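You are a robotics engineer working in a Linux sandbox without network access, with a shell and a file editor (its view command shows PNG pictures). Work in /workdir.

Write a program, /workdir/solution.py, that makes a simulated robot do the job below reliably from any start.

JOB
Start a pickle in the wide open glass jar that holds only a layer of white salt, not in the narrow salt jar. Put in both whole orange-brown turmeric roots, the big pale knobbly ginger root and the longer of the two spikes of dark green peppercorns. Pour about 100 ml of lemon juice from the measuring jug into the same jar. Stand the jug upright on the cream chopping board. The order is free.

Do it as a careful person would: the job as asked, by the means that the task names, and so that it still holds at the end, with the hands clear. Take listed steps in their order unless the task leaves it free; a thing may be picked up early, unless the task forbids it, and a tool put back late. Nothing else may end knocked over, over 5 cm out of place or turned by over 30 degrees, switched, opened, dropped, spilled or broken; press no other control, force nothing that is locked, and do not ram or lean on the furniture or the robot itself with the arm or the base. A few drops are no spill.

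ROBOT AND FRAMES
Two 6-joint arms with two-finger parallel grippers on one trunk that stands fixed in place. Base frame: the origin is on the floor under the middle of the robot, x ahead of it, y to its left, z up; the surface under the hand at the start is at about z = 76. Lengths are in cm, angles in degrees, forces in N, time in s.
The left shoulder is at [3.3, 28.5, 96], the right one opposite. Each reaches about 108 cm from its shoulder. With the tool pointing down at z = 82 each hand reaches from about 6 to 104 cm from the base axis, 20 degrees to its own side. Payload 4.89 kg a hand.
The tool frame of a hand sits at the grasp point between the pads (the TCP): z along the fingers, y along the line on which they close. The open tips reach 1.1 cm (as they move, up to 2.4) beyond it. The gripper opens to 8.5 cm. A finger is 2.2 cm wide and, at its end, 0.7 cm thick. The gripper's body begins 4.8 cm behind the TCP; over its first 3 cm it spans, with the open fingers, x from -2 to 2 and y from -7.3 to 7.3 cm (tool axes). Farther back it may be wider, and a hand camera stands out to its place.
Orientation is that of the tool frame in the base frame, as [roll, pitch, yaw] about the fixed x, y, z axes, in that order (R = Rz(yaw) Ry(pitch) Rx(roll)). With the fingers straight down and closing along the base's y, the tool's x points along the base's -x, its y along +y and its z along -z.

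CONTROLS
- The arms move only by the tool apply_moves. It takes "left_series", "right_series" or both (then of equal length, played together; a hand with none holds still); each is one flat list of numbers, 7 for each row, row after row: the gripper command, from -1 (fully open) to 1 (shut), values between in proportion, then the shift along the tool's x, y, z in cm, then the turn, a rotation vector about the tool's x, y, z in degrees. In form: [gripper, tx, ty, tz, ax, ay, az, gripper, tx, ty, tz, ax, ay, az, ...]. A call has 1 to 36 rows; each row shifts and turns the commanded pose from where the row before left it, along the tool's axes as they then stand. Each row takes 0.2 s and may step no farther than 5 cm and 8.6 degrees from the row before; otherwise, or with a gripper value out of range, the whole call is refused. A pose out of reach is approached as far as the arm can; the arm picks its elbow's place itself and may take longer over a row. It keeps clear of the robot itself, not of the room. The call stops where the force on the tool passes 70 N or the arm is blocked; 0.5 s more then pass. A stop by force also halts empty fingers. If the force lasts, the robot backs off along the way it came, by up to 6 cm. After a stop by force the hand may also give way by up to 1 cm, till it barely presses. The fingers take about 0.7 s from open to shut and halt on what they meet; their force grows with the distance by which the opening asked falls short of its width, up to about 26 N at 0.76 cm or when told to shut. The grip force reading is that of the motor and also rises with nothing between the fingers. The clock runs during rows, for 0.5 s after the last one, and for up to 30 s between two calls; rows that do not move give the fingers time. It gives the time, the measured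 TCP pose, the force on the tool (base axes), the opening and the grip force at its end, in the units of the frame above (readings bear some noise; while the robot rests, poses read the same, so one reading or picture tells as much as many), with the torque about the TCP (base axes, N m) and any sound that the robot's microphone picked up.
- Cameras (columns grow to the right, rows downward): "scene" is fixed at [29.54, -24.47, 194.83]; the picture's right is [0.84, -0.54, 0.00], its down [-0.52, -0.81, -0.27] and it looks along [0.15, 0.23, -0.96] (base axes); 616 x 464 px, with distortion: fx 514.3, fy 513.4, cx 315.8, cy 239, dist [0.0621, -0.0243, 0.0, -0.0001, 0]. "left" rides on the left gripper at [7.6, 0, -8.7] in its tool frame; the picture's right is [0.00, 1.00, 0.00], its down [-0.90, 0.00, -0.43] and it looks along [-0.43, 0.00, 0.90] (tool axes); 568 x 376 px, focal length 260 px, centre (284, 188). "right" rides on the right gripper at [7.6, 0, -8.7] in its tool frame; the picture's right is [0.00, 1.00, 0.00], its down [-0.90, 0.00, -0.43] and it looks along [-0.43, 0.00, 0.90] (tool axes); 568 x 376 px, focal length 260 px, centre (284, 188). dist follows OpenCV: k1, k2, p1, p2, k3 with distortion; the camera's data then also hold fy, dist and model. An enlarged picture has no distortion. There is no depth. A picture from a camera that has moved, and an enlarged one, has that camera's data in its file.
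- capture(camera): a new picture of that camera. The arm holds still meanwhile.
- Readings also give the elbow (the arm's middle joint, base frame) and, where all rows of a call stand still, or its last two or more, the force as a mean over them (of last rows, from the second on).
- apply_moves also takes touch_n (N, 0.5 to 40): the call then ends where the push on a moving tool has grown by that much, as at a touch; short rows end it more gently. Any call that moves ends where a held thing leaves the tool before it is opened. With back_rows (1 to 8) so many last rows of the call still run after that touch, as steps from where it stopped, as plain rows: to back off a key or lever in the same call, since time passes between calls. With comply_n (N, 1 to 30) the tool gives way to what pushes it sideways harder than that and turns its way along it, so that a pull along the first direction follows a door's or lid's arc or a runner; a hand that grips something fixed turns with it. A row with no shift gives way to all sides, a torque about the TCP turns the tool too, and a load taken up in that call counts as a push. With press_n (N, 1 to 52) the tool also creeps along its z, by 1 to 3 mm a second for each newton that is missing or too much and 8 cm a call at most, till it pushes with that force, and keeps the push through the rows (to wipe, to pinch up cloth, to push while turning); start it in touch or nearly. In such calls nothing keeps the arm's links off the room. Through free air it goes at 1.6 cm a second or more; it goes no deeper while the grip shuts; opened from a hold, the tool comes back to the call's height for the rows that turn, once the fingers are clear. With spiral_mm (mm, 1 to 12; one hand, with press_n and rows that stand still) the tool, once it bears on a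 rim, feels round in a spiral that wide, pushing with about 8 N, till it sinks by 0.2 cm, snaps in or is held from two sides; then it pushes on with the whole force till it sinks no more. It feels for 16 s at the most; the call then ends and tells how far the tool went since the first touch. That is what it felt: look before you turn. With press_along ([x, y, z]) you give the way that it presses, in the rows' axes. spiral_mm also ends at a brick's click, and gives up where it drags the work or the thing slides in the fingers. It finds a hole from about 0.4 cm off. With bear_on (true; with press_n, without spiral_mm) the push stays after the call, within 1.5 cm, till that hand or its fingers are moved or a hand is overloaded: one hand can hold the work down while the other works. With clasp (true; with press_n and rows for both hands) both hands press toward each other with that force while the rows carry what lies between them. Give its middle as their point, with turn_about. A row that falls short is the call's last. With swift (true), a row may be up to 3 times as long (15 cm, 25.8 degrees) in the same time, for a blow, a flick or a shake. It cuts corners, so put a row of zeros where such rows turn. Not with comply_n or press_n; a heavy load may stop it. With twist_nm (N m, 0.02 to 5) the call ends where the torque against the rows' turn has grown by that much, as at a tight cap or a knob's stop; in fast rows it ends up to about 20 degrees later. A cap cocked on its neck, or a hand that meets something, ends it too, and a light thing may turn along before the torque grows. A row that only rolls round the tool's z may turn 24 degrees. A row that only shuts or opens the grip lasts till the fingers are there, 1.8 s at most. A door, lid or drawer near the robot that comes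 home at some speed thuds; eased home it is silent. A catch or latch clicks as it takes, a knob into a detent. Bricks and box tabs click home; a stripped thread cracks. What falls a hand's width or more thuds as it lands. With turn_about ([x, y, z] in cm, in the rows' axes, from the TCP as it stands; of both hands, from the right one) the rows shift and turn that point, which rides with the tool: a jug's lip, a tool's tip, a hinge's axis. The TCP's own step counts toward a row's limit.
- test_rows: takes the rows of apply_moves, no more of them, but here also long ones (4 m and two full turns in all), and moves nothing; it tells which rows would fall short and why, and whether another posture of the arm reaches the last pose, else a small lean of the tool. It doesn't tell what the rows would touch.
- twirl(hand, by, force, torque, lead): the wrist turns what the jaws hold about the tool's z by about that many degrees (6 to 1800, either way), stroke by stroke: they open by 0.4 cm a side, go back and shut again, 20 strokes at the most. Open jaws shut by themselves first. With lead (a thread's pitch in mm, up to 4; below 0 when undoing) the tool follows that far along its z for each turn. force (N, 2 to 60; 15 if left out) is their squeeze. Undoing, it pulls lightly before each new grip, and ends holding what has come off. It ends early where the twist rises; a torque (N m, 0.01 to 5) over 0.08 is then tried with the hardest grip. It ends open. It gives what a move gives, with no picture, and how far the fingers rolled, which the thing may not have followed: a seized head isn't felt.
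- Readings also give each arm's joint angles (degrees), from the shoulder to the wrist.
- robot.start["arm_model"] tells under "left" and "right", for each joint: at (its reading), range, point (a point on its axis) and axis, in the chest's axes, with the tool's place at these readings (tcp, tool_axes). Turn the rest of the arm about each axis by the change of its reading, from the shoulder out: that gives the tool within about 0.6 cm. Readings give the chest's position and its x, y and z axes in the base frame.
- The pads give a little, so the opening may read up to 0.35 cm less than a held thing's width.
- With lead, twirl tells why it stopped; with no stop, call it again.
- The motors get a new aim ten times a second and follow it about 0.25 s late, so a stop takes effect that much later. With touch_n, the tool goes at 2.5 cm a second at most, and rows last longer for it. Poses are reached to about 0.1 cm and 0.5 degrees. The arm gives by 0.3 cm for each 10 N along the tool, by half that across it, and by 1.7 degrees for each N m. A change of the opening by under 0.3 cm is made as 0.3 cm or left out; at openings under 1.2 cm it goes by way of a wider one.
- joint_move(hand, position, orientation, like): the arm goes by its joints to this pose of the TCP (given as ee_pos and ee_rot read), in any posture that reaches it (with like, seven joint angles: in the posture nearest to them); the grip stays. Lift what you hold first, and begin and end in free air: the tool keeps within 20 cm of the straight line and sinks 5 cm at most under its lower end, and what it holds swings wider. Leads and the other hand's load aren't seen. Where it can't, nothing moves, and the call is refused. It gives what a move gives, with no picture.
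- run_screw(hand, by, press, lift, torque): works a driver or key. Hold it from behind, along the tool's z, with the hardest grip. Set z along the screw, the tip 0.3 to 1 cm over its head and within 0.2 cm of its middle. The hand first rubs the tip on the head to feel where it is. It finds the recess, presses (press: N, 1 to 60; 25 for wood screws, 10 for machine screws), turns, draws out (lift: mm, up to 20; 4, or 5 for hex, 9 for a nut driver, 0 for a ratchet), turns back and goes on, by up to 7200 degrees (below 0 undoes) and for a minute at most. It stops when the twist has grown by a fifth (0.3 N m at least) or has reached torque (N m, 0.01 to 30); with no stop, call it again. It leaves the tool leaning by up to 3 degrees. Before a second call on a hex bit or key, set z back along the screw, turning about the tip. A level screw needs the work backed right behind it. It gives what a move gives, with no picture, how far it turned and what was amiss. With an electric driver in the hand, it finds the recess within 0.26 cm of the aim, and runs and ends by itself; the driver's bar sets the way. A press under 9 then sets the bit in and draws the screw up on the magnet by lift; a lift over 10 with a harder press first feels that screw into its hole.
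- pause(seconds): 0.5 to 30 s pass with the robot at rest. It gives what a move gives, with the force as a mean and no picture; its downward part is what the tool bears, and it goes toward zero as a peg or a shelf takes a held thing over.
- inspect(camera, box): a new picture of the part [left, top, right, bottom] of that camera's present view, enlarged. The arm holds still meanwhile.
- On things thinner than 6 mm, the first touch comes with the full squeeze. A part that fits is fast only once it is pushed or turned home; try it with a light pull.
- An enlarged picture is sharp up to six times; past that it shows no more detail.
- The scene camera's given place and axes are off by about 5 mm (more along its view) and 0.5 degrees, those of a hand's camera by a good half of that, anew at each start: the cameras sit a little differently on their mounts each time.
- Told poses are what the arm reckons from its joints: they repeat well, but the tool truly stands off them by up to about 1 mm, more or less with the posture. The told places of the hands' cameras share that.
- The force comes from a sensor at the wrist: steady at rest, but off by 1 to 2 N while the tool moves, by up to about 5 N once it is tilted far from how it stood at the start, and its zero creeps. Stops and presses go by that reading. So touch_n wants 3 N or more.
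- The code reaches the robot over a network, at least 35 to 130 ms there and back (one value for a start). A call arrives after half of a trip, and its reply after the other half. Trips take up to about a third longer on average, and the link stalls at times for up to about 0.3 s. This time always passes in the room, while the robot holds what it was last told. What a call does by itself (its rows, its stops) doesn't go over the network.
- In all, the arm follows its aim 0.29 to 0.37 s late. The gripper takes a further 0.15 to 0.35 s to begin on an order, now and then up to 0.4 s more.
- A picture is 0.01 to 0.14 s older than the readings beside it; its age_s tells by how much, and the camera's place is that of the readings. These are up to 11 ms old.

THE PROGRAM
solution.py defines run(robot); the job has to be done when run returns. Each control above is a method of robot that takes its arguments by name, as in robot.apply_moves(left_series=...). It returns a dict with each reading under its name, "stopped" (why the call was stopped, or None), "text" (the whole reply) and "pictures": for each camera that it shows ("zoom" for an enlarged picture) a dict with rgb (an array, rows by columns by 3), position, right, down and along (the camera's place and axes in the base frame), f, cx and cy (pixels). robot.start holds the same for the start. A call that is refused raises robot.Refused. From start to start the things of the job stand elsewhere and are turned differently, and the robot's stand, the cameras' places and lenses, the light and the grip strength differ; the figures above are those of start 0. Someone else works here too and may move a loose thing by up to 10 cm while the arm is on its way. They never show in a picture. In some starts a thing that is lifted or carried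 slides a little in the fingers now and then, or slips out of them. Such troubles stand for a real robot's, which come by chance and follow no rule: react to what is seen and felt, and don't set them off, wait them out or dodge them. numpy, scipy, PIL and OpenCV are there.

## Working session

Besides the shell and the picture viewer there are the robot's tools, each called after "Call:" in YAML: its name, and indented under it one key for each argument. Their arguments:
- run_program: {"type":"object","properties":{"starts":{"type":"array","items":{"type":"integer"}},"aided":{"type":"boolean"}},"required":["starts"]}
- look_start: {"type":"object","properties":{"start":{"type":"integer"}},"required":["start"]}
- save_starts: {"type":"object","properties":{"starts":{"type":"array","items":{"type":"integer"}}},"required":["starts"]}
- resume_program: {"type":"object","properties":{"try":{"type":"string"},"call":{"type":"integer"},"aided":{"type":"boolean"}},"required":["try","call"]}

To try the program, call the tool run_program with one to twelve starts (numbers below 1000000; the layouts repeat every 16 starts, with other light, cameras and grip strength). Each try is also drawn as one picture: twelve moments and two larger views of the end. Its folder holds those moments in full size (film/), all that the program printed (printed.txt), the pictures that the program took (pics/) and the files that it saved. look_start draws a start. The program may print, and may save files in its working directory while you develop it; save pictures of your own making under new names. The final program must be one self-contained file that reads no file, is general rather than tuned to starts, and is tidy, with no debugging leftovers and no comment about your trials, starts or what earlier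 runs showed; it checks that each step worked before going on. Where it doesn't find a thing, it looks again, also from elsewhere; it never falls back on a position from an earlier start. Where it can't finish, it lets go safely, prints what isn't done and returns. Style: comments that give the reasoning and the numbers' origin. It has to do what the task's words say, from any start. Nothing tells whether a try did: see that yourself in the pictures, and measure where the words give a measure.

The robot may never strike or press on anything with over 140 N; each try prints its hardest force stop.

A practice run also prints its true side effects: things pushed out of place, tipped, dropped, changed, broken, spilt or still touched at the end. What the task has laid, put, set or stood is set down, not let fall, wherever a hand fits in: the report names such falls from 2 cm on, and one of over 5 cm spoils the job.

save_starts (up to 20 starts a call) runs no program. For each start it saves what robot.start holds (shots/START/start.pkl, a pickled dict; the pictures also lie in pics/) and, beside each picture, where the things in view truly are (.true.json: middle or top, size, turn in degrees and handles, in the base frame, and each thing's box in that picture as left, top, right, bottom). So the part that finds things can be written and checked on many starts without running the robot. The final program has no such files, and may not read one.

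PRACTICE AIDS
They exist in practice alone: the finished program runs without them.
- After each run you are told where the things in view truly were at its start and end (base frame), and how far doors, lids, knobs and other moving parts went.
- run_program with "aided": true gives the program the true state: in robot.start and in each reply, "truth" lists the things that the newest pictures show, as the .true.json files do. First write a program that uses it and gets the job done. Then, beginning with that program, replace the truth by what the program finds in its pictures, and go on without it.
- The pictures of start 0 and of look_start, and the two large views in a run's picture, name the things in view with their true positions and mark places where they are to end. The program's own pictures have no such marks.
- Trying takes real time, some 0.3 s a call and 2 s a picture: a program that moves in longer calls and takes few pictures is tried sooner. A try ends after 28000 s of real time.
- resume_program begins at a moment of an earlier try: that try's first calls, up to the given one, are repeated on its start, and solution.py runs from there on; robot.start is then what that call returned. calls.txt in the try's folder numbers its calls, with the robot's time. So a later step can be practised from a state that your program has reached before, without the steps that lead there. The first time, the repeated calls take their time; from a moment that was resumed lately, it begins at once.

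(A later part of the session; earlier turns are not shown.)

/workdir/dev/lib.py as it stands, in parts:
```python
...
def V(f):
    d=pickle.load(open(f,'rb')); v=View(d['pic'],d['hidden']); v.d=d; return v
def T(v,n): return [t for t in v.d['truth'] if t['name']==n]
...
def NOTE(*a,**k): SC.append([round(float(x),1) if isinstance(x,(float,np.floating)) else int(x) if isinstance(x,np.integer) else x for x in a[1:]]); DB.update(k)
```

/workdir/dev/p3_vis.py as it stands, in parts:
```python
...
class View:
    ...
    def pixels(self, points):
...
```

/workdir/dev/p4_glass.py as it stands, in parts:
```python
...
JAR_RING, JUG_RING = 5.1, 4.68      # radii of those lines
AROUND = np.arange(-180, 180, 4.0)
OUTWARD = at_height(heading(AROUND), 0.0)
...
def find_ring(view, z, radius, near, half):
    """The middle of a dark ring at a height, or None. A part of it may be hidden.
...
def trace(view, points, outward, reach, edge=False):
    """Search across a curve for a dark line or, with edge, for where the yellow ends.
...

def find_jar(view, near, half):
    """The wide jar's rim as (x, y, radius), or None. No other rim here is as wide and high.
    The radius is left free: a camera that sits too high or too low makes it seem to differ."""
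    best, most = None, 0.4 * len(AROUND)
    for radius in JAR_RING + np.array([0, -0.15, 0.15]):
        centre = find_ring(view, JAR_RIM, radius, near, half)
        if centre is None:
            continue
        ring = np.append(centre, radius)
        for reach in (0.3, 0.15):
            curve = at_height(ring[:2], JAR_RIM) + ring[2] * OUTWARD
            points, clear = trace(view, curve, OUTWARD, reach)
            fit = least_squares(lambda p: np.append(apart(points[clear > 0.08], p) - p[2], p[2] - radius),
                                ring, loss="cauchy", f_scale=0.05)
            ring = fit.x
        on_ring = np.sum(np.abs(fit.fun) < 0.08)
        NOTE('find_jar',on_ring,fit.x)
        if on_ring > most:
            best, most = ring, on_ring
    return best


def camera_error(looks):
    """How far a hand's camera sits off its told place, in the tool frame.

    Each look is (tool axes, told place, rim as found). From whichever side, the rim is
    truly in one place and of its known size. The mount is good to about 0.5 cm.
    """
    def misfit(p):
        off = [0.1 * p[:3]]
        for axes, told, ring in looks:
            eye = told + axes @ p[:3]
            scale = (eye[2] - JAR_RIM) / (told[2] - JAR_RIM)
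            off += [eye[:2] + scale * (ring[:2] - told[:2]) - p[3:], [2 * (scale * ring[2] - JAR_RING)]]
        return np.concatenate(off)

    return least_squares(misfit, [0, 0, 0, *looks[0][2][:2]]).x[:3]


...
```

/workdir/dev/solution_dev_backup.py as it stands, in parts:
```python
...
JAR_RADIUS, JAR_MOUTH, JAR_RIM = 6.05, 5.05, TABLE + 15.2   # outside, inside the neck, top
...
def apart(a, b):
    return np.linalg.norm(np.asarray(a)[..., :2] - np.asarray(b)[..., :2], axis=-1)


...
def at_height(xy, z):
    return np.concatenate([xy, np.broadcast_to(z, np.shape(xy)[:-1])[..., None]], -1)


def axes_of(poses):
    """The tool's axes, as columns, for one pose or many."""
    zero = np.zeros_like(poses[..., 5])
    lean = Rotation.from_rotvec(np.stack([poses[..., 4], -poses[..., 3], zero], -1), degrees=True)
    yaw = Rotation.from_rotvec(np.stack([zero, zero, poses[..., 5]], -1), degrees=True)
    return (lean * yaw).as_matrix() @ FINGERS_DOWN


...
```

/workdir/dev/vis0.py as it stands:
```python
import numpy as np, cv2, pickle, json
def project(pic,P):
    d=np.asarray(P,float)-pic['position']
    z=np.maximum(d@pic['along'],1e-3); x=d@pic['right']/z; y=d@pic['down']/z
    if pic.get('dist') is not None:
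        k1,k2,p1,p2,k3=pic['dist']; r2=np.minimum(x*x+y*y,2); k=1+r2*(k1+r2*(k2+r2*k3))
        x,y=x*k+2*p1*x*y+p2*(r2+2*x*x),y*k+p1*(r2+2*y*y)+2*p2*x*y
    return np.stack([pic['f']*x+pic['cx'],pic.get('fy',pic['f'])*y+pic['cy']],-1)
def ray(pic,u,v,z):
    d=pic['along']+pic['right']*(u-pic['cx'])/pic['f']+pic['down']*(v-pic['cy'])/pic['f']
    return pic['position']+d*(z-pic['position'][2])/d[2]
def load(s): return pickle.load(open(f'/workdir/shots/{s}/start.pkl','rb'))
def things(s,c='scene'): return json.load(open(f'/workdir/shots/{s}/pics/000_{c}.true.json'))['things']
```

```bash
cd /workdir && sed -n 290,560p dev/p7_job.py; cat dev/shim.py dev/exp4.py dev/mk.sh dev/lib.py
```

```text
            look = jar_look(hand, self.jar, way[3])
            self.travel(hand, look)
            if self.see_jar_again():
                break
        before = self.jar_view
        over, low = lowering_poses(load, self.jar, *way[1:])
        DBG(self,'lower',*way)
        self.travel(hand, over)
        # A touch near the end is the fingers on the rim or the thing on the others: it is in.
        arms.line(hand, low, 0.5, touch=4)
        DBG(self,'low',arms.gap(hand),arms.pose[hand][2]-low[2])
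        inside = arms.pose[hand][2] < low[2] + 1.5
        if inside and self.holding():
            arms.set_fingers(hand, arms.gap(hand) + LET_GO)
            self.load = None
        arms.line(hand, over)
        if self.holding():
            raise Trouble(f"the {kind} met the jar's rim")
        self.load = None
        arms.set_fingers(hand, OPEN)
        self.travel(hand, look)
        self.see_jar_again()
        DBG(self,'new area',newly_in_jar(before, self.jar_view, kind, self.jar))
        if newly_in_jar(before, self.jar_view, kind, self.jar) < SOLID_SIZE[kind][0] / 4:
            raise Trouble(f"the {kind} does not show in the jar")

    # ---- the jug

    def jug_gets(self, hand, hold, start, goal):
        carried = jug_load(hold).with_hand()
        return find_route(hand, start, goal, carried, self.obstacles(jug=False), upright=True)

    def choose_stand(self, hand, hold, start):
        """The best (cost, standing jug) on the board to which there is a way, or None."""
        for cost, stand in plan_stands(hand, hold, self.board, self.obstacles(jug=False))[:12]:
            if self.jug_gets(hand, hold, start, board_peek(stand, hold)):
                return cost, stand
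        return None

    def choose_pour(self, hand, hold, start):
        """The best (cost, heading of the spout) to which there is a way, or None. It costs
        extra if the jug would have to change hands to get to the board afterwards."""
        last_tilt = max(pour_tilts(self.full, WANTED_ML)) + 6
        pours = plan_pours(hand, hold, self.jar, last_tilt, self.obstacles(False, False))
        options = []
        for cost, spout in pours[:5]:
            peek = jar_peek(self.jar, spout, hold)
            if self.jug_gets(hand, hold, start, peek):
                onward = self.choose_stand(hand, hold, peek)
                options.append((cost + min(onward[0] if onward else 30, 30), spout))
        return min(options, default=None)

    def choose_hold(self, purpose):
        """The hand and hold that suit a purpose best: choose_pour or choose_stand."""
        options = []
        for hand, hold in product(HANDS, holds(self.jug)):
            grasp = hand_on(self.jug, hold)
            poses = np.linspace(grasp, raised(grasp, ABOVE_HOLD), 3)
            spare = slack(hand, *poses)
            free = room(hand, poses, hand_points(JUG_OPENING), self.obstacles(jug=False)).min()
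            way = spare > 1 and free > 0.8 and purpose(hand, hold, raised(grasp, 3))
            if way:
                options.append((max(20 - spare, 0) + 5 * max(4 - free, 0) + way[0], hand, hold))
        if not options:
            raise Trouble("no hand can take the jug where it has to go")
        return min(options, key=lambda option: option[0])[1:]

    def find_standing_jug(self):
        """Measure the jug from above, and with that how much has been poured. Just set down,
        it may rock and its juice swing, so two looks in a row have to agree."""
        earlier = None
        for _ in range(6):
            self.hints["jug"] = [self.jug.foot[:2]]
            self.jug = self.search("jug")
            DBG(self,'  jug',self.jug.foot,bearing(self.jug.axes[:,0]),juice_volume(self.jug.level))
            if earlier and apart(earlier.foot, self.jug.foot) < 0.2 and abs(earlier.level - self.jug.level) < 0.1:
                break
            earlier = self.jug
        else:
            raise Trouble("the jug does not come to rest")
        left = juice_volume((earlier.level + self.jug.level) / 2)
        if not self.has_poured:
            self.full = left
        self.poured = self.full - left
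        DBG(self,'jug',left,self.poured)

    def take_jug(self, purpose):
        arms = self.arms
        hand, hold = self.choose_hold(purpose)
        arms.opening[hand] = JUG_OPENING
        self.travel(hand, raised(hand_on(self.jug, hold), ABOVE_HOLD))
        seen = measure_jug(arms.look(hand), self.jug)
        DBG(self,'approach',hand,hold[5],seen and (seen.foot-self.jug.foot,wrap(bearing(seen.axes[:,0])-bearing(self.jug.axes[:,0])),juice_volume(seen.level)))
        if seen is None or apart(seen.foot, self.jug.foot) > 1.0:
            raise Trouble("the jug is not where it was")
        self.jug.foot[:2] = seen.foot[:2]
        grasp = hand_on(self.jug, hold)
        arms.line(hand, raised(grasp, ABOVE_HOLD))
        if not arms.line(hand, grasp, 0.5, touch=5):
            raise Trouble("the fingers met the jug's rim or handle")
        arms.set_fingers(hand, 0)
        self.check_clamp(JUG_GAP, 0.2)
        self.load, self.hold, self.taken_from = jug_load(hold), hold, self.jug
        arms.follow(hand, [grasp, raised(grasp, 3)], gently=True)
        self.check_clamp(JUG_GAP, 0.2)
        self.load.width = arms.gap(hand)

    def check_clamp(self, gap, tolerance):
        DBG(self,'clamp',self.arms.gap(self.hand),INHAND(self))
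        if abs(self.arms.gap(self.hand) - gap) > tolerance:
            raise Trouble("the fingers are not flat on the jug's handle and wall")

    def bring_over_jar(self):
        """Returns the heading of the spout."""
        for _ in range(3):
            way = self.choose_pour(self.hand, self.hold, self.arms.pose[self.hand])
            if way is None:
                break
            self.travel(self.hand, jar_peek(self.jar, way[1], self.hold))
            if self.see_jar_again():
                self.travel(self.hand, pour_pose(self.jar, way[1], self.hold, 0))
                return way[1]
        raise Trouble("the jug cannot be brought over the jar")

    def tip(self, spout, tilts):
        poses = [pour_pose(self.jar, spout, self.hold, tilt) for tilt in tilts]
        return self.arms.play(self.hand, np.array([self.arms.pose[self.hand], *poses]))

    def pour_once(self, spout):
        """The flowing part is one call, so that a stall of the link cannot prolong it."""
        amount = min(WANTED_ML - self.poured, FIRST_ML)
        tilts = pour_tilts(self.full - self.poured, amount)
        done = self.tip(spout, np.linspace(0, tilts[0], 17)[1:])
        if done:
            self.has_poured = True
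            done = self.tip(spout, tilts)
        DBG(self,'poured',spout,self.full-self.poured,amount,tilts[0],INHAND(self))
        tilt = np.degrees(np.arccos(np.clip(jug_in(self.arms.pose[self.hand], self.hold).axes[2, 2], -1, 1)))
        if not (self.tip(spout, np.linspace(tilt, 0, 21)[1:]) and done):
            raise Trouble("the arm was stopped while it poured")

    def pour(self):
        for _ in range(4):
            self.find_standing_jug()
            if self.poured >= ENOUGH_ML:
                return
            self.take_jug(self.choose_pour)
            spout = self.bring_over_jar()
            # A slide of 1 cm toward the handle's bend, where the jug could pivot, narrows the
            # gap by this much; it is then set down and taken anew.
            self.check_clamp(self.load.width, 0.06)
            self.pour_once(spout)
            # If this hand does not reach the board, the other one takes over from the table.
            self.set_jug_down(self.bring_over_board() or self.taken_from)
        raise Trouble(f"only {self.poured:.0f} ml have run out")

    def bring_over_board(self):
        """Returns the jug as it is to stand there, or None if this hand does not reach."""
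        for _ in range(3):
            way = self.choose_stand(self.hand, self.hold, self.arms.pose[self.hand])
            if way is None:
                break
            self.travel(self.hand, board_peek(way[1], self.hold))
            found = self.sight("board", self.board.centre)
            self.board = found[0] if found else self.board
            DBG(self,'board',found,way[1].foot,INHAND(self))
            if self.board.covers(way[1].foot[:2], -5.5):
                return way[1]
        return None

    def set_jug_down(self, stand):
        """Lower it till it bears on something, which must be at the height expected."""
        arms, hand = self.arms, self.hand
        pose = hand_on(stand, self.hold)
        self.travel(hand, raised(pose, 3))
        touched = not arms.line(hand, raised(pose, -1), 0.15, touch=4)
        DBG(self,'set',touched,arms.pose[hand][2]-pose[2],arms.reading[hand+'_force'],INHAND(self))
        if not touched or not -0.5 < arms.pose[hand][2] - pose[2] < 2.5:
            arms.line(hand, raised(pose, 3), 0.5)
            raise Trouble("the jug did not touch down where it should")
        RELEASE(self)
        for opening in (JUG_GAP + 0.35, JUG_GAP + 0.8, JUG_OPENING):    # it settles between the pads
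            arms.set_fingers(hand, opening)
        self.load = self.hold = None
        self.jug = stand
        arms.line(hand, raised(pose, ABOVE_HOLD), 1.0)
        WATCH(self)

    def jug_is_on_board(self):
        self.find_standing_jug()
        self.board = find_board(self.arms.look(self.hand), self.board.centre, MOVED) or self.board
        return self.board.covers(self.jug.foot[:2], -4.0)       # the radius of its foot

    def stand_jug(self):
        if self.jug_is_on_board():
            return
        self.take_jug(self.choose_stand)
        stand = self.bring_over_board()
        if stand is None:
            raise Trouble("the jug cannot be brought over the board")
        self.set_jug_down(stand)
        if not self.jug_is_on_board():
            raise Trouble("the jug does not stand wholly on the board")

    # ---- when a step fails

    def recover(self):
        """Put back what is still held, and draw the hand up into free air."""
        arms, hand = self.arms, self.hand
        if hand is None:
            return
        if self.holding() and self.hold is not None:
            self.set_jug_down(self.taken_from)
        elif self.holding():
            if apart(arms.pose[hand], self.taken_from.grasp) > 1:
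                self.travel(hand, self.taken_from.hover)
            arms.line(hand, raised(self.taken_from.grasp, 0.1), 0.5, touch=4)
        self.load = self.hold = None
        if arms.opening[hand] == 0:
            arms.set_fingers(hand, arms.gap(hand) + 2.5)
        low = to_base(arms.pose[hand], hand_points(OPEN))[:, 2].min()
        arms.line(hand, raised(arms.pose[hand], np.clip(JAR_RIM + 1 - low, 0, 9)))

    def attempt(self, step, *arguments):
        """Try a step a few times; after a failure, let go and look over the table again."""
        for _ in range(3):
            try:
                if not self.surveyed:
                    self.recover()
                    self.survey()
                    self.surveyed = True
                step(*arguments)
                return True
            except (Trouble, self.arms.robot.Refused) as trouble:
                print(f"Trouble: {trouble}.")
                self.surveyed = False
        return False

    def withdraw(self):
        """Let go of whatever is held and park; False if that did not work."""
        try:
            self.recover()
            self.park()
        except (Trouble, self.arms.robot.Refused) as trouble:
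            print(f"Trouble: {trouble}.")
            return False
        return True


def run(robot):
    job = Job(robot)
    # The solids go in first, so that they splash nothing; the big ginger last, so that each
    # of the others can be seen to have arrived.
    steps = [("the first turmeric root into the jar", job.put_in, "turmeric"),
             ("the second turmeric root into the jar", job.put_in, "turmeric"),
             ("the long pepper spike into the jar", job.put_in, "spike"),
             ("the ginger root into the jar", job.put_in, "ginger"),
             ("100 ml of juice into the jar", job.pour),
             ("the jug onto the board", job.stand_jug)]
    for _ in range(2):      # what failed may work later: the jug may have been in its way
        steps = [step for step in steps if not job.attempt(*step[1:])]
    undone = [step[0] for step in steps] + ([] if job.withdraw() else ["the hands clear"])
    print("Not done: " + "; ".join(undone) + "." if undone else
          f"Done; {job.poured:.0f} ml of juice were poured.")

# ---------------- development shim
import pickle, sys, os, time
np.set_printoptions(precision=2, suppress=True, linewidth=200, legacy='1.25')
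LAST={'truth':[], 'n':0}; SC=[]
def NOTE(*a,**k): SC.append(a)
def DBG(job,*a): print(f"[{job.arms.reading['time_s']:.0f}]",*[round(float(x),2) if isinstance(x,(float,np.floating)) else x for x in a],flush=True)
def _save(self,v,camera,load):
    LAST['n']+=1; f=sys._getframe(2); who=f.f_code.co_name+'-'+f.f_back.f_code.co_name
    pickle.dump(dict(pic=v.camera,hidden=self.hidden(camera,load) if camera in HANDS else (),truth=LAST['truth'],camera=camera,pose=self.measured(camera) if camera in HANDS else None,loaded=load is not None,time=self.reading['time_s']),open(f"v{LAST['n']:03d}_{who}.pkl",'wb'))
    return v
_look=Arms.look; _scene=Arms.scene
def look(self,hand,load=None,around=None): return _save(self,_look(self,hand,load,around),hand,load)
def scene(self): return _save(self,_scene(self),'scene',None)
Arms.look=look; Arms.scene=scene
def TRUE(n): return [t for t in LAST['truth'] if t['name']==n]
def INHAND(job):
    t=TRUE('measuring jug'); p=job.arms.measured(job.hand)
    return t and (to_tool(p,np.array(t[0]['centre'])),to_tool(p,np.array(t[0]['handles'][0])),t[0]['tilt'])
def RELEASE(job): pass
def WATCH(job): pass
_sight=Cell.sight
def sight(self,kind,place):
    SC.clear(); r=_sight(self,kind,place)
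    if not r: DBG(self,'  no sight',kind,place,'v',LAST['n'],SC)
    elif apart(r[1],place)>3: DBG(self,'  sight off',kind,place,r[1],'v',LAST['n'])
    return r
Cell.sight=sight
_play=Arms.play
def play(self,hand,poses,**o):
    ok=_play(self,hand,poses,**o); m=self.measured(hand); d=m-poses[-1]; d[5]=wrap(d[5])
    if not ok: print('  !! play',self.reading['time_s'],sys._getframe(2).f_code.co_name,(self.reading['stopped'] or '')[:110],d,self.reading[hand+'_force'],[l[:150] for l in self.reading['text'].split('\n') if 'reach' in l])
    h=[l for l in self.reading['text'].split('\n') if l.startswith('heard')]
    if h: print('  ',self.reading['time_s'],h)
    return ok
Arms.play=play
class Spy:
    def __init__(s,r): s.r=r; s.start=r.start; s.Refused=r.Refused; LAST['truth']=r.start.get('truth',[]); s.known={}
    def __getattr__(s,n):
        def f(**k):
            r=getattr(s.r,n)(**k)
            if 'truth' in r and 'left_ee_pos' in r:
                for name in {t['name'] for t in r['truth']}:
                    if name in ('peppercorn','garlic bulb'): continue
                    now=[np.array(t.get('centre',t.get('top'))) for t in r['truth'] if t['name']==name]
                    old=s.known.get(name,[])
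                    if len(now)<len(old): continue
                    for p in now if len(now)==len(old) else []:
                        d=min(np.linalg.norm(o-p) for o in old)
                        near=min(np.linalg.norm(r[h+'_ee_pos']-p)+99*(r[h+'_finger_gap']>6) for h in HANDS)
                        if d>1 and near>12 and not any(apart(p,j)<6 for j in s.known.get('wide jar',[]) if name!='wide jar'): print('  ** MOVED',r['time_s'],name,round(d,1),p,[r[h+'_ee_pos'] for h in HANDS])
                    s.known[name]=now
                LAST['truth']=r['truth']
            return r
        return f
_run=run
def run(robot):
    import traceback, contextlib
    t0=time.time()
    with open('log.txt','w') as f, contextlib.redirect_stdout(f):
        try: _run(Spy(robot))
        except Exception as e: traceback.print_exc(file=f)
    L=open('log.txt').read().split('\n')
    print('\n'.join([l[:120] for l in L[:-2] if l.startswith('Trouble') or 'MOVED' in l][:6]+L[-2:-1]), round(time.time()-t0),'s real',round(time.process_time()),'s cpu')

# belief corruption: as if things had been moved after they were seen
RNG=np.random.default_rng(int(time.time()*1000)%100000+os.getpid()); ONCE=set()
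def jolt(job,tag):
    if tag in ONCE: return np.zeros(2)
    ONCE.add(tag); d=RNG.uniform(5,10)*heading(RNG.uniform(0,360)); DBG(job,'JOLT',tag,d); return d
_search=Cell.search
def search(self,kind):
    r=_search(self,kind)
    if kind in THICKNESS: r.points=r.points+jolt(self,kind)
    return r
Cell.search=search
_lower=Job.lower_into_jar
def lower(self,kind):
    if kind!='turmeric': self.jar=self.jar+jolt(self,'jar '+kind)
    return _lower(self,kind)
Job.lower_into_jar=lower
_tj=Job.take_jug
def tj(self,purpose):
    self.jug.foot[:2]+=jolt(self,'jug'); return _tj(self,purpose)
Job.take_jug=tj
_boj=Job.bring_over_jar
def boj(self):
    self.jar=self.jar+jolt(self,'jar pour'); return _boj(self)
Job.bring_over_jar=boj
_bob=Job.bring_over_board
def bob(self):
    self.board=Board(self.board.centre+jolt(self,'board'),self.board.yaw); return _bob(self)
Job.bring_over_board=bob
cd /workdir; cat dev/p1_head.py dev/p2_kin.py dev/p3_vis.py dev/p4_glass.py dev/p5_plan.py dev/p6_arms.py dev/p7_job.py "$@" > solution.py; python3 -m py_compile solution.py
import sys,time,glob,pickle,json
for f in ('p1_head','p2_kin','p3_vis','p4_glass','p5_plan'): exec(open(f'/workdir/dev/{f}.py').read())
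exec(open('/workdir/dev/vis0.py').read())
np.set_printoptions(precision=2,suppress=True,linewidth=200)
def V(f):
    d=pickle.load(open(f,'rb')); v=View(d['pic'],d['hidden']); v.d=d; return v
def T(v,n): return [t for t in v.d['truth'] if t['name']==n]
def g(a,lo,hi): return cv2.cvtColor((np.clip((np.nan_to_num(a,nan=lo)-lo)/(hi-lo),0,1)*255).astype(np.uint8),cv2.COLOR_GRAY2BGR)
def rgbchart(v,ch,z):
    w=(v.pixels(at_height(ch.xy,z))-.5).astype(np.float32)
    return cv2.remap(v.camera['rgb'][...,::-1].copy(),w,None,cv2.INTER_LINEAR)

SC=[];DB={}
def NOTE(*a,**k): SC.append([round(float(x),1) if isinstance(x,(float,np.floating)) else int(x) if isinstance(x,np.integer) else x for x in a[1:]]); DB.update(k)
```

```bash
cd /workdir && ls runs | tail -20; cut -c1-260 runs/019_start47/log.txt | head -80; ls runs/019_start47 | head -100 | tr '\n' ' '; cat dev/vm.py
```

```text
017_start23
017_start24
017_start25
017_start31
018_start32
018_start34
018_start35
018_start37
018_start38
018_start39
018_start42
018_start44
019_start40
019_start41
019_start43
019_start45
019_start46
019_start47
019_start48
019_start49
[12]   no sight jar [ 21.91 -12.77] v 3 [('find_jar', 10, array([14.04, -4.63,  5.09])), ('find_jar', 10, array([14.21, -4.67,  4.94])), ('find_jar', 11, array([13.89, -4.62,  5.24])), ('find_jar', 11, array([14.1 , -4.85,  5.07])), ('find_jar', 15, array([14.
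[17]   sight off jar [67.58 16.51] [67.66 13.11] v 4
[28] align right [ 0.04  0.11 -0.22] [array([67.65, 13.12,  5.03]), array([67.87, 13.17,  5.06])]
[45] align left [-0.15  0.26 -0.34] [array([67.56, 12.85,  5.02]), array([68.09, 13.36,  5.02])]
[49] survey [67.94 13.1 ] [42.65  3.81 76.  ] 285.1 Board(centre=array([ 86.5 , -16.25]), yaw=-1) {'jar': [array([88.27,  1.29])], 'jug': [], 'turmeric': [array([ 44.95, -22.06]), array([32.39, -9.51]), array([100.47,  38.74]), array([104.28,  37.62])], 'spike
[52] JOLT turmeric [-6.08 -0.64]
[59]   sight off turmeric [ 38.45 -24.39] [ 44.67 -23.72] v 12
[63] pick turmeric left [ 42.9  -22.87  78.5    0.    -0.   -30.  ] 1.31
[72] gripped 1.41
[74] lifted 1.41
[80] lower -1.18 15 [-1.2  -0.2  -1.04] -150
[85] low 1.41 0.0
   86.8 ['heard: thud']
[92] new area 6.63
[100] pick turmeric left [  33.52  -11.12   78.5    -0.     -0.   -170.  ] 1.62
[109] gripped 1.44
[112] lifted 1.44
[116] lower -1.21 30 [-0.8 -0.2 -0.5] -150
[122] low 1.44 0.0
[130] new area 5.36
[133] JOLT spike [3.63 4.14]
[145]   sight off spike [ 84.16 -11.43] [ 80.51 -15.56] v 21
[148] pick spike right [ 79.02 -17.19  79.3    0.     0.    40.  ] 1.16
[157] gripped 1.15
[160] lifted 1.15
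[160] JOLT jar spike [ 6.09 -4.31]
[166]   sight off jar [73.84  8.82] [67.66 13.18] v 23
[168] lower -1.46 60 [ 0.   -0.2   0.83] -105
[175] low 1.15 0.0
[184] new area 6.71
[188] JOLT ginger [7.82 1.5 ]
[193]   no sight ginger [ 84.41 -34.46] v 27 []
[196]   sight off ginger [ 84.41 -34.46] [ 76.61 -36.  ] v 28
[199] pick ginger right [  81.21  -35.36   78.43   -0.     -0.   -170.  ] 2.98
[208] gripped 3.01
[211] lifted 3.01
[211] JOLT jar ginger [-6.81  5.21]
[217]   no sight jar [60.87 18.33] v 31 [('find_jar', 33, array([66.73, 15.06,  5.08])), ('find_jar', 27, array([67.87, 13.05,  5.05])), ('find_jar', 34, array([66.76, 15.02,  5.11])), ('find_jar', 26, array([66.76, 15.08,  5.07])), ('find_jar', 23, array([67.
Trouble: the jar is not in sight.
[242]   no sight jar [60.87 18.33] v 34 [('find_jar', 28, array([68.01, 13.09,  5.1 ])), ('find_jar', 30, array([67.97, 13.17,  5.03])), ('find_jar', 26, array([68.06, 13.  ,  5.18])), ('find_jar', 29, array([67.98, 13.13,  5.08])), ('find_jar', 26, array([67.
[248]   no sight jar [ 21.9  -12.77] v 36 [('find_jar', 10, array([18.53, -3.61,  5.1 ])), ('find_jar', 13, array([18.67, -3.68,  4.95])), ('find_jar', 10, array([18.35, -3.57,  5.25])), ('find_jar', 13, array([18.41, -3.92,  5.09])), ('find_jar', 13, array([1
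[255]   no sight jar [88.27  1.3 ] v 38 [('find_jar', 23, array([84.51,  3.13,  5.08])), ('find_jar', 15, array([87.9 , -6.9 ,  4.96]))]
[265]   no sight jar [ 21.9  -12.77] v 41 [('find_jar', 11, array([14.11, -4.6 ,  5.09])), ('find_jar', 10, array([14.39, -4.54,  4.94])), ('find_jar', 7, array([14.04, -4.57,  5.24])), ('find_jar', 13, array([14.13, -4.74,  5.08])), ('find_jar', 17, array([14
[271]   no sight jar [88.27  1.3 ] v 43 [('find_jar', 25, array([81.59,  1.11,  5.11])), ('find_jar', 23, array([81.66,  1.06,  5.07]))]
[279]   no sight jar [26.06  2.11] v 46 [('find_jar', 16, array([17.52,  7.22,  5.08])), ('find_jar', 16, array([17.67,  7.1 ,  4.93])), ('find_jar', 16, array([17.36,  7.27,  5.23])), ('find_jar', 17, array([17.73,  6.98,  4.86])), ('find_jar', 21, array([17.
[287]   no sight jar [87.76 -0.18] v 49 [('find_jar', 11, array([78.24,  1.02,  5.04])), ('find_jar', 13, array([78.27,  0.92,  4.96])), ('find_jar', 10, array([78.21,  1.06,  5.09]))]
[293]   no sight jar [87.82 -0.12] v 52 [('find_jar', 9, array([78.15,  1.11,  5.09])), ('find_jar', 13, array([78.32,  0.93,  4.96])), ('find_jar', 10, array([78.21,  1.16,  5.12])), ('find_jar', 14, array([79.85,  6.98,  5.06]))]
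[300]   no sight jar [ 89.58 -43.99] v 55 [('find_jar', 16, array([ 77.78, -47.4 ,   5.23])), ('find_jar', 16, array([ 78.12, -47.16,   5.04])), ('find_jar', 18, array([ 78.12, -47.34,   5.22]))]
[308]   no sight jar [87.85 -0.29] v 58 [('find_jar', 9, array([78.26,  1.05,  5.08])), ('find_jar', 14, array([78.32,  0.86,  4.93])), ('find_jar', 9, array([78.2 ,  1.07,  5.1 ])), ('find_jar', 13, array([79.85,  6.87,  5.01])), ('find_jar', 11, array([79.88
Trouble: the jar is nowhere in sight.
[326]   no sight jar [60.87 18.33] v 63 [('find_jar', 26, array([68.01, 13.07,  5.1 ])), ('find_jar', 29, array([67.95, 13.17,  5.01])), ('find_jar', 26, array([68.05, 13.04,  5.14])), ('find_jar', 31, array([67.99, 13.11,  5.08])), ('find_jar', 32, array([67.
[332]   no sight jar [ 21.9  -12.76] v 65 [('find_jar', 11, array([18.52, -3.68,  5.1 ])), ('find_jar', 11, array([18.71, -3.69,  4.95])), ('find_jar', 10, array([18.28, -3.68,  5.25])), ('find_jar', 16, array([18.42, -3.93,  5.09])), ('find_jar', 15, array([1
[338]   no sight jar [88.28  1.29] v 67 [('find_jar', 23, array([84.47,  3.09,  5.08])), ('find_jar', 13, array([87.84, -6.93,  4.96]))]
[348]   no sight jar [ 21.9  -12.76] v 70 [('find_jar', 11, array([14.26, -4.6 ,  5.09])), ('find_jar', 10, array([14.36, -4.72,  4.94])), ('find_jar', 7, array([14.06, -4.69,  5.25])), ('find_jar', 18, array([14.72, -4.95,  4.56])), ('find_jar', 15, array([14
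[354]   no sight jar [88.29  1.3 ] v 72 [('find_jar', 26, array([81.62,  1.14,  5.11]))]
[362]   no sight jar [25.93  2.  ] v 75 [('find_jar', 15, array([17.41,  7.05,  5.09])), ('find_jar', 14, array([17.55,  7.  ,  4.93])), ('find_jar', 12, array([17.23,  7.1 ,  5.24])), ('find_jar', 20, array([17.61,  6.89,  4.84])), ('find_jar', 18, array([17.
[370]   no sight jar [87.73 -0.11] v 78 [('find_jar', 25, array([82.06,  0.91,  5.14])), ('find_jar', 10, array([78.23,  0.95,  4.97])), ('find_jar', 8, array([78.09,  1.2 ,  5.18]))]
[376]   no sight jar [87.85 -0.15] v 81 [('find_jar', 10, array([78.31,  0.91,  4.94])), ('find_jar', 13, array([78.41,  0.83,  4.87])), ('find_jar', 12, array([78.06,  1.22,  5.21]))]
[385]   no sight jar [ 89.66 -44.05] v 84 [('find_jar', 16, array([ 78.24, -47.13,   5.07])), ('find_jar', 17, array([ 78.24, -47.18,   5.12])), ('find_jar', 15, array([ 78.16, -47.29,   5.22]))]
[394]   no sight jar [87.86 -0.23] v 87 [('find_jar', 13, array([78.34,  1.03,  5.02])), ('find_jar', 14, array([78.35,  0.95,  4.94])), ('find_jar', 11, array([78.13,  1.23,  5.24]))]
Trouble: the jar is nowhere in sight.
[412]   no sight jar [60.87 18.33] v 92 [('find_jar', 29, array([68.04, 13.08,  5.1 ])), ('find_jar', 29, array([67.96, 13.2 ,  4.99])), ('find_jar', 29, array([68.01, 13.15,  5.04])), ('find_jar', 31, array([67.99, 13.15,  5.06])), ('find_jar', 31, array([67.
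[418]   no sight jar [ 21.9  -12.76] v 94 [('find_jar', 8, array([18.62, -3.82,  5.1 ])), ('find_jar', 10, array([18.73, -3.92,  4.95])), ('find_jar', 9, array([18.49, -3.72,  5.25])), ('find_jar', 17, array([18.53, -3.99,  5.09])), ('find_jar', 16, array([18.
[424]   no sight jar [88.27  1.3 ] v 96 [('find_jar', 24, array([84.49,  3.12,  5.08])), ('find_jar', 13, array([87.95, -6.88,  4.95]))]
[435]   no sight jar [ 21.9  -12.76] v 99 [('find_jar', 10, array([14.16, -4.6 ,  5.09])), ('find_jar', 9, array([14.38, -4.59,  4.94])), ('find_jar', 10, array([14.05, -4.52,  5.24])), ('find_jar', 16, array([14.15, -4.74,  5.08])), ('find_jar', 17, array([14
[442]   no sight jar [88.27  1.3 ] v 101 [('find_jar', 27, array([81.6 ,  1.13,  5.11]))]
[451]   no sight jar [25.99  2.18] v 104 [('find_jar', 17, array([17.4 ,  7.29,  5.09])), ('find_jar', 15, array([17.56,  7.17,  4.94])), ('find_jar', 14, array([17.27,  7.32,  5.24])), ('find_jar', 21, array([17.78,  7.06,  4.7 ])), ('find_jar', 20, array([17
[459]   no sight jar [87.76 -0.14] v 107 [('find_jar', 10, array([78.12,  1.08,  5.1 ])), ('find_jar', 9, array([78.25,  0.96,  4.96])), ('find_jar', 11, array([78.18,  1.13,  5.11]))]
[465]   no sight jar [87.86 -0.1 ] v 110 [('find_jar', 11, array([78.23,  1.1 ,  5.09])), ('find_jar', 12, array([78.3 ,  1.01,  4.95])), ('find_jar', 10, array([78.02,  1.26,  5.22])), ('find_jar', 13, array([79.9 ,  6.99,  5.07]))]
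[472]   no sight jar [ 89.53 -44.02] v 113 [('find_jar', 15, array([ 77.83, -47.31,   5.15])), ('find_jar', 14, array([ 78.18, -47.16,   5.06])), ('find_jar', 20, array([ 78.13, -47.31,   5.21]))]
[480]   no sight jar [87.83 -0.2 ] v 116 [('find_jar', 11, array([78.18,  1.1 ,  5.1 ])), ('find_jar', 9, array([78.62,  0.74,  4.7 ])), ('find_jar', 10, array([78.07,  1.22,  5.19]))]
Trouble: the jar is nowhere in sight.
[498]   no sight jar [60.87 18.33] v 121 [('find_jar', 28, array([68.  , 13.11,  5.09])), ('find_jar', 28, array([67.95, 13.16,  5.03])), ('find_jar', 28, array([68.06, 13.  ,  5.18])), ('find_jar', 31, array([67.95, 13.15,  5.05])), ('find_jar', 32, array([67
[504]   no sight jar [ 21.91 -12.77] v 123 [('find_jar', 9, array([18.56, -3.92,  5.1 ])), ('find_jar', 12, array([18.75, -3.93,  4.95])), ('find_jar', 9, array([18.45, -3.79,  5.25])), ('find_jar', 10, array([18.5 , -4.11,  5.09])), ('find_jar', 11, array([18
[510]   no sight jar [88.27  1.29] v 125 [('find_jar', 27, array([84.49,  3.14,  5.05])), ('find_jar', 12, array([87.88, -6.84,  4.95]))]
[520]   no sight jar [ 21.9  -12.76] v 128 [('find_jar', 13, array([14.16, -4.72,  5.09])), ('find_jar', 12, array([14.34, -4.74,  4.94])), ('find_jar', 11, array([13.99, -4.67,  5.24])), ('find_jar', 15, array([14.14, -4.89,  5.09])), ('find_jar', 18, array([
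[526]   no sight jar [88.27  1.3 ] v 130 [('find_jar', 21, array([81.64,  1.08,  5.11]))]
[534]   no sight jar [26.08  2.1 ] v 133 [('find_jar', 17, array([17.51,  7.16,  5.08])), ('find_jar', 16, array([17.68,  7.07,  4.93])), ('find_jar', 13, array([17.33,  7.22,  5.23])), ('find_jar', 16, array([17.43,  6.88,  5.08])), ('find_jar', 17, array([17
[544]   no sight jar [87.76 -0.15] v 136 [('find_jar', 12, array([78.16,  1.01,  5.07])), ('find_jar', 12, array([78.29,  0.87,  4.93])), ('find_jar', 11, array([78.02,  1.25,  5.26]))]
[550]   no sight jar [87.83 -0.1 ] v 139 [('find_jar', 11, array([78.18,  0.95,  5.03])), ('find_jar', 13, array([78.3 ,  0.85,  4.92])), ('find_jar', 20, array([82.03,  0.87,  5.17]))]
calls.txt film film.png log.txt pics printed.txt solution.py v001_survey-attempt.pkl v002_sight-sight.pkl v003_sight-sight.pkl v004_sight-sight.pkl v005_sight-sight.pkl v006_sight-sight.pkl v007_sight-sight.pkl v008_sight-sight.pkl v009_sight-sight.pkl v010_sight-sight.pkl v011_sight-sight.pkl v012_sight-sight.pkl v013_sight-sight.pkl v014_sight-sight.pkl v015_sight-sight.pkl v016_sight-sight.pkl v017_sight-sight.pkl v018_sight-sight.pkl v019_sight-sight.pkl v020_sight-sight.pkl v021_sight-sight.pkl v022_sight-sight.pkl v023_sight-sight.pkl v024_sight-sight.pkl v025_sight-sight.pkl v026_sight-sight.pkl v027_sight-sight.pkl v028_sight-sight.pkl v029_sight-sight.pkl v030_sight-sight.pkl v031_sight-sight.pkl v032_survey-attempt.pkl v033_sight-sight.pkl v034_sight-sight.pkl v035_sight-sight.pkl v036_sight-sight.pkl v037_sight-sight.pkl v038_sight-sight.pkl v039_leads-search.pkl v040_sight-sight.pkl v041_sight-sight.pkl v042_sight-sight.pkl v043_sight-sight.pkl v044_leads-search.pkl v045_sight-sight.pkl v046_sight-sight.pkl v047_leads-search.pkl v048_sight-sight.pkl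 v049_sight-sight.pkl v050_leads-search.pkl v051_sight-sight.pkl v052_sight-sight.pkl v053_leads-search.pkl v054_sight-sight.pkl v055_sight-sight.pkl v056_leads-search.pkl v057_sight-sight.pkl v058_sight-sight.pkl v059_leads-search.pkl v060_leads-search.pkl v061_survey-attempt.pkl v062_sight-sight.pkl v063_sight-sight.pkl v064_sight-sight.pkl v065_sight-sight.pkl v066_sight-sight.pkl v067_sight-sight.pkl v068_leads-search.pkl v069_sight-sight.pkl v070_sight-sight.pkl v071_sight-sight.pkl v072_sight-sight.pkl v073_leads-search.pkl v074_sight-sight.pkl v075_sight-sight.pkl v076_leads-search.pkl v077_sight-sight.pkl v078_sight-sight.pkl v079_leads-search.pkl v080_sight-sight.pkl v081_sight-sight.pkl v082_leads-search.pkl v083_sight-sight.pkl v084_sight-sight.pkl v085_leads-search.pkl v086_sight-sight.pkl v087_sight-sight.pkl v088_leads-search.pkl v089_leads-search.pkl v090_survey-attempt.pkl v091_sight-sight.pkl v092_sight-sight.pkl v093_sight-sight.pkl import sys,pickle,cv2,numpy as np
out=sys.argv[1]; cols=int(sys.argv[2]); sc=float(sys.argv[3]); fs=sys.argv[4:]
ims=[]
for f in fs:
    d=pickle.load(open(f,'rb')); i=np.ascontiguousarray(d['pic']['rgb'][...,::-1])
    i=cv2.resize(i,(568,376)) if i.shape[:2]!=(376,568) else i
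    cv2.putText(i,f.split('/')[-2][:12]+' '+f.split('/')[-1][:-4],(4,14),0,.5,(0,255,0),1); ims.append(i)
H,W=376,568; rows=(len(ims)+cols-1)//cols
S=np.zeros((rows*H,cols*W,3),np.uint8)
for k,i in enumerate(ims): S[k//cols*H:k//cols*H+H,k%cols*W:k%cols*W+W]=i
cv2.imwrite(out,cv2.resize(S,None,fx=sc,fy=sc,interpolation=cv2.INTER_CUBIC if sc>1 else cv2.INTER_AREA))
```

```bash
cd /workdir && python3 - <<'EOF'
import re
s=open('dev/p4_glass.py').read()
old=s[s.index('def find_jar(view'):s.index('def camera_error')]
new='''def find_jar(view, near, half):
    """The likeliest rim of the wide jar as (x, y, radius), and the share of it that shows.

    No other rim here is as wide and high. The radius is left free, since a camera that sits
    too high or too low makes it seem to differ.
    """
    found = [(None, 0.0)]
    for radius in JAR_RING + np.array([0, -0.15, 0.15]):
        centre = find_ring(view, JAR_RIM, radius, near, half)
        if centre is None:
            continue
        ring = np.append(centre, radius)
        for reach in (0.3, 0.15):
            curve = at_height(ring[:2], JAR_RIM) + ring[2] * OUTWARD
            points, clear = trace(view, curve, OUTWARD, reach)
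            fit = least_squares(lambda p: np.append(apart(points[clear > 0.08], p) - p[2], p[2] - radius),
                                ring, loss="cauchy", f_scale=0.05)
            ring = fit.x
        NOTE('find_jar',np.sum(np.abs(fit.fun) < 0.08),fit.x)
        found.append((ring, np.sum(np.abs(fit.fun) < 0.08) / len(AROUND)))
    return max(found, key=lambda entry: entry[1])


'''
s=s.replace(old,new)
open('dev/p4_glass.py','w').write(s)
EOF
cat > dev/ringstat.py <<'EOF'
exec(open('/workdir/dev/lib.py').read())
import random,os
fs=sorted(glob.glob('/workdir/runs/01[5-9]_*/v*.pkl')); random.seed(1); random.shuffle(fs)
out=[]
jarpos={}
t0=time.time()
for f in fs:
    if time.time()-t0>500: break
    v=V(f)
    if v.d['camera']=='scene': continue
    run=os.path.dirname(f)
    if run not in jarpos:
        v1=V(sorted(glob.glob(run+'/v001*'))[0]); t=T(v1,'wide jar'); jarpos[run]=np.array(t[0]['centre'][:2]) if t else None
    j=jarpos[run]
    if j is None: continue
    p=v.d['pose']; z=axes_of(p)[:,2]; aim=p[:2]+z[:2]*(JAR_RIM-p[2])/z[2]
    if p[2]<JAR_RIM+2: continue
    ring,share=find_jar(v,aim,12)
    out.append((f,apart(aim,j),p[2]-JAR_RIM,share,None if ring is None else apart(ring,j),v.camera['f'],v.d['loaded']))
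pickle.dump(out,open('/workdir/dev/ringstat.pkl','wb'))
a=[o for o in out if o[4] is not None and o[4]>2.0]
print(len(out),'false:',len(a),sorted([(round(o[3],2),o[0][14:],round(o[4],1),round(o[1],1)) for o in a])[::-1][:12])
for lo,hi in ((0,2),(2,5),(5,8),(8,12)):
    b=[o for o in out if lo<=o[1]<hi]
    print(lo,hi,len(b),'true shares',np.round(np.percentile([o[3] if o[4] is not None and o[4]<2 else 0 for o in b],[0,5,25,50,100]),2) if b else None)
EOF
python3 dev/ringstat.py
```

```text
1620 false: 772 [(np.float64(0.47), '019_start49/v036_sight-sight.pkl', np.float64(27.9), np.float64(29.1)), (np.float64(0.41), '019_start48/v026_sight-sight.pkl', np.float64(2.3), np.float64(8.7)), (np.float64(0.38), '019_start47/v030_sight-sight.pkl', np.float64(2.2), np.float64(8.7)), (np.float64(0.38), '017_start22/v023_snap-pour_exp.pkl', np.float64(2.2), np.float64(11.1)), (np.float64(0.38), '017_start22/v020_snap-pour_exp.pkl', np.float64(2.2), np.float64(11.2)), (np.float64(0.38), '017_start22/v012_snap-pour_exp.pkl', np.float64(2.2), np.float64(11.2)), (np.float64(0.37), '017_start22/v015_snap-pour_exp.pkl', np.float64(2.2), np.float64(11.1)), (np.float64(0.37), '017_start17/v023_snap-pour_exp.pkl', np.float64(2.4), np.float64(11.4)), (np.float64(0.37), '017_start17/v020_snap-pour_exp.pkl', np.float64(2.4), np.float64(11.3)), (np.float64(0.37), '017_start17/v012_snap-pour_exp.pkl', np.float64(2.5), np.float64(11.2)), (np.float64(0.37), '015_start31/v031_sight-sight.pkl', np.float64(33.4), np.float64(33.2)), (np.float64(0.36), '017_start20/v025_snap-pour_exp.pkl', np.float64(2.3), np.float64(11.1))]
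0 2 381 true shares [0.44 0.59 0.67 0.76 0.97]
2 5 19 true shares [0.42 0.47 0.63 0.7  0.87]
5 8 112 true shares [0.41 0.44 0.52 0.63 0.86]
8 12 99 true shares [0.   0.   0.   0.33 0.83]
```

```bash
cd /workdir && cat > /tmp/a.py <<'EOF'
exec(open('/workdir/dev/lib.py').read())
out=pickle.load(open('dev/ringstat.pkl','rb'))
a=sorted([o for o in out if o[4] is not None and o[4]>4.0],key=lambda o:-o[3])
for o in a[:12]: print(o[0][14:],np.round(o[1:6],2),o[6])
print(np.percentile([o[3] for o in a],[50,75,90,99]))
b=[o for o in out if 8<=o[1]<11.5]
print(len(b),np.round(sorted([o[3] if o[4] is not None and o[4]<3.2 else 0 for o in b]),2))
ims=[]
for o in a[:4]:
    v=V(o[0]); p=v.d['pose']; z=axes_of(p)[:,2]; aim=p[:2]+z[:2]*(JAR_RIM-p[2])/z[2]
    ring,sh=find_jar(v,aim,12); im=np.ascontiguousarray(v.camera['rgb'][...,::-1]); print(ring)
    for q in v.pixels(at_height(ring[:2],JAR_RIM)+ring[2]*OUTWARD): cv2.circle(im,tuple(int(x) for x in q),1,(0,255,0),-1)
    ims.append(cv2.resize(im,(568,376)))
cv2.imwrite('/tmp/m.png',np.vstack([np.hstack(ims[:2]),np.hstack(ims[2:])]))
EOF
python3 /tmp/a.py
```

```text
019_start49/v036_sight-sight.pkl [ 29.1   10.11   0.47  27.86 503.5 ] False
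015_start31/v031_sight-sight.pkl [ 33.24  10.68   0.37  33.36 516.8 ] False
017_start20/v010_sight-sight.pkl [ 22.53  10.35   0.36  22.05 505.3 ] False
017_start18/v027_sight-sight.pkl [ 20.76  10.27   0.36  20.37 514.1 ] False
015_start16/v036_jug_is_on_board-stand_jug.pkl [ 30.89  10.03   0.36  30.66 259.8 ] False
019_start41/v076_sight-sight.pkl [ 38.19   9.98   0.34  38.95 505.3 ] False
015_start28/v024_sight-sight.pkl [ 15.32  10.74   0.34  15.38 519.6 ] False
015_start28/v030_sight-sight.pkl [ 34.12  10.22   0.34  35.17 508.8 ] False
015_start28/v029_sight-sight.pkl [ 34.24  10.23   0.34  33.63 508.8 ] False
015_start28/v038_sight-sight.pkl [ 34.19  10.28   0.33  33.9  521.4 ] False
019_start40/v044_sight-sight.pkl [ 23.89  10.32   0.33  23.5  512.4 ] False
019_start40/v043_sight-sight.pkl [ 23.9   10.31   0.33  23.49 512.4 ] False
[0.23 0.27 0.29 0.34]
98 [0.   0.   0.   0.   0.   0.   0.   0.   0.   0.   0.27 0.3  0.3  0.31 0.31 0.31 0.31 0.31 0.31 0.31 0.31 0.31 0.31 0.32 0.32 0.32 0.32 0.32 0.32 0.32 0.32 0.33 0.33 0.33 0.33 0.33 0.33 0.33 0.33
 0.33 0.33 0.33 0.33 0.33 0.33 0.33 0.34 0.34 0.34 0.34 0.34 0.34 0.34 0.36 0.36 0.36 0.36 0.36 0.36 0.36 0.37 0.37 0.37 0.37 0.37 0.37 0.38 0.38 0.38 0.38 0.38 0.38 0.38 0.38 0.38 0.39 0.39 0.39
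 0.41 0.42 0.43 0.43 0.44 0.44 0.44 0.47 0.49 0.49 0.51 0.54 0.56 0.6  0.61 0.62 0.67 0.68 0.71 0.83]
[45.38 -2.22  4.05]
[ 78.51 -18.5    4.96]
[54.1  -1.12  4.83]
[32.47  0.19  5.1 ]
```

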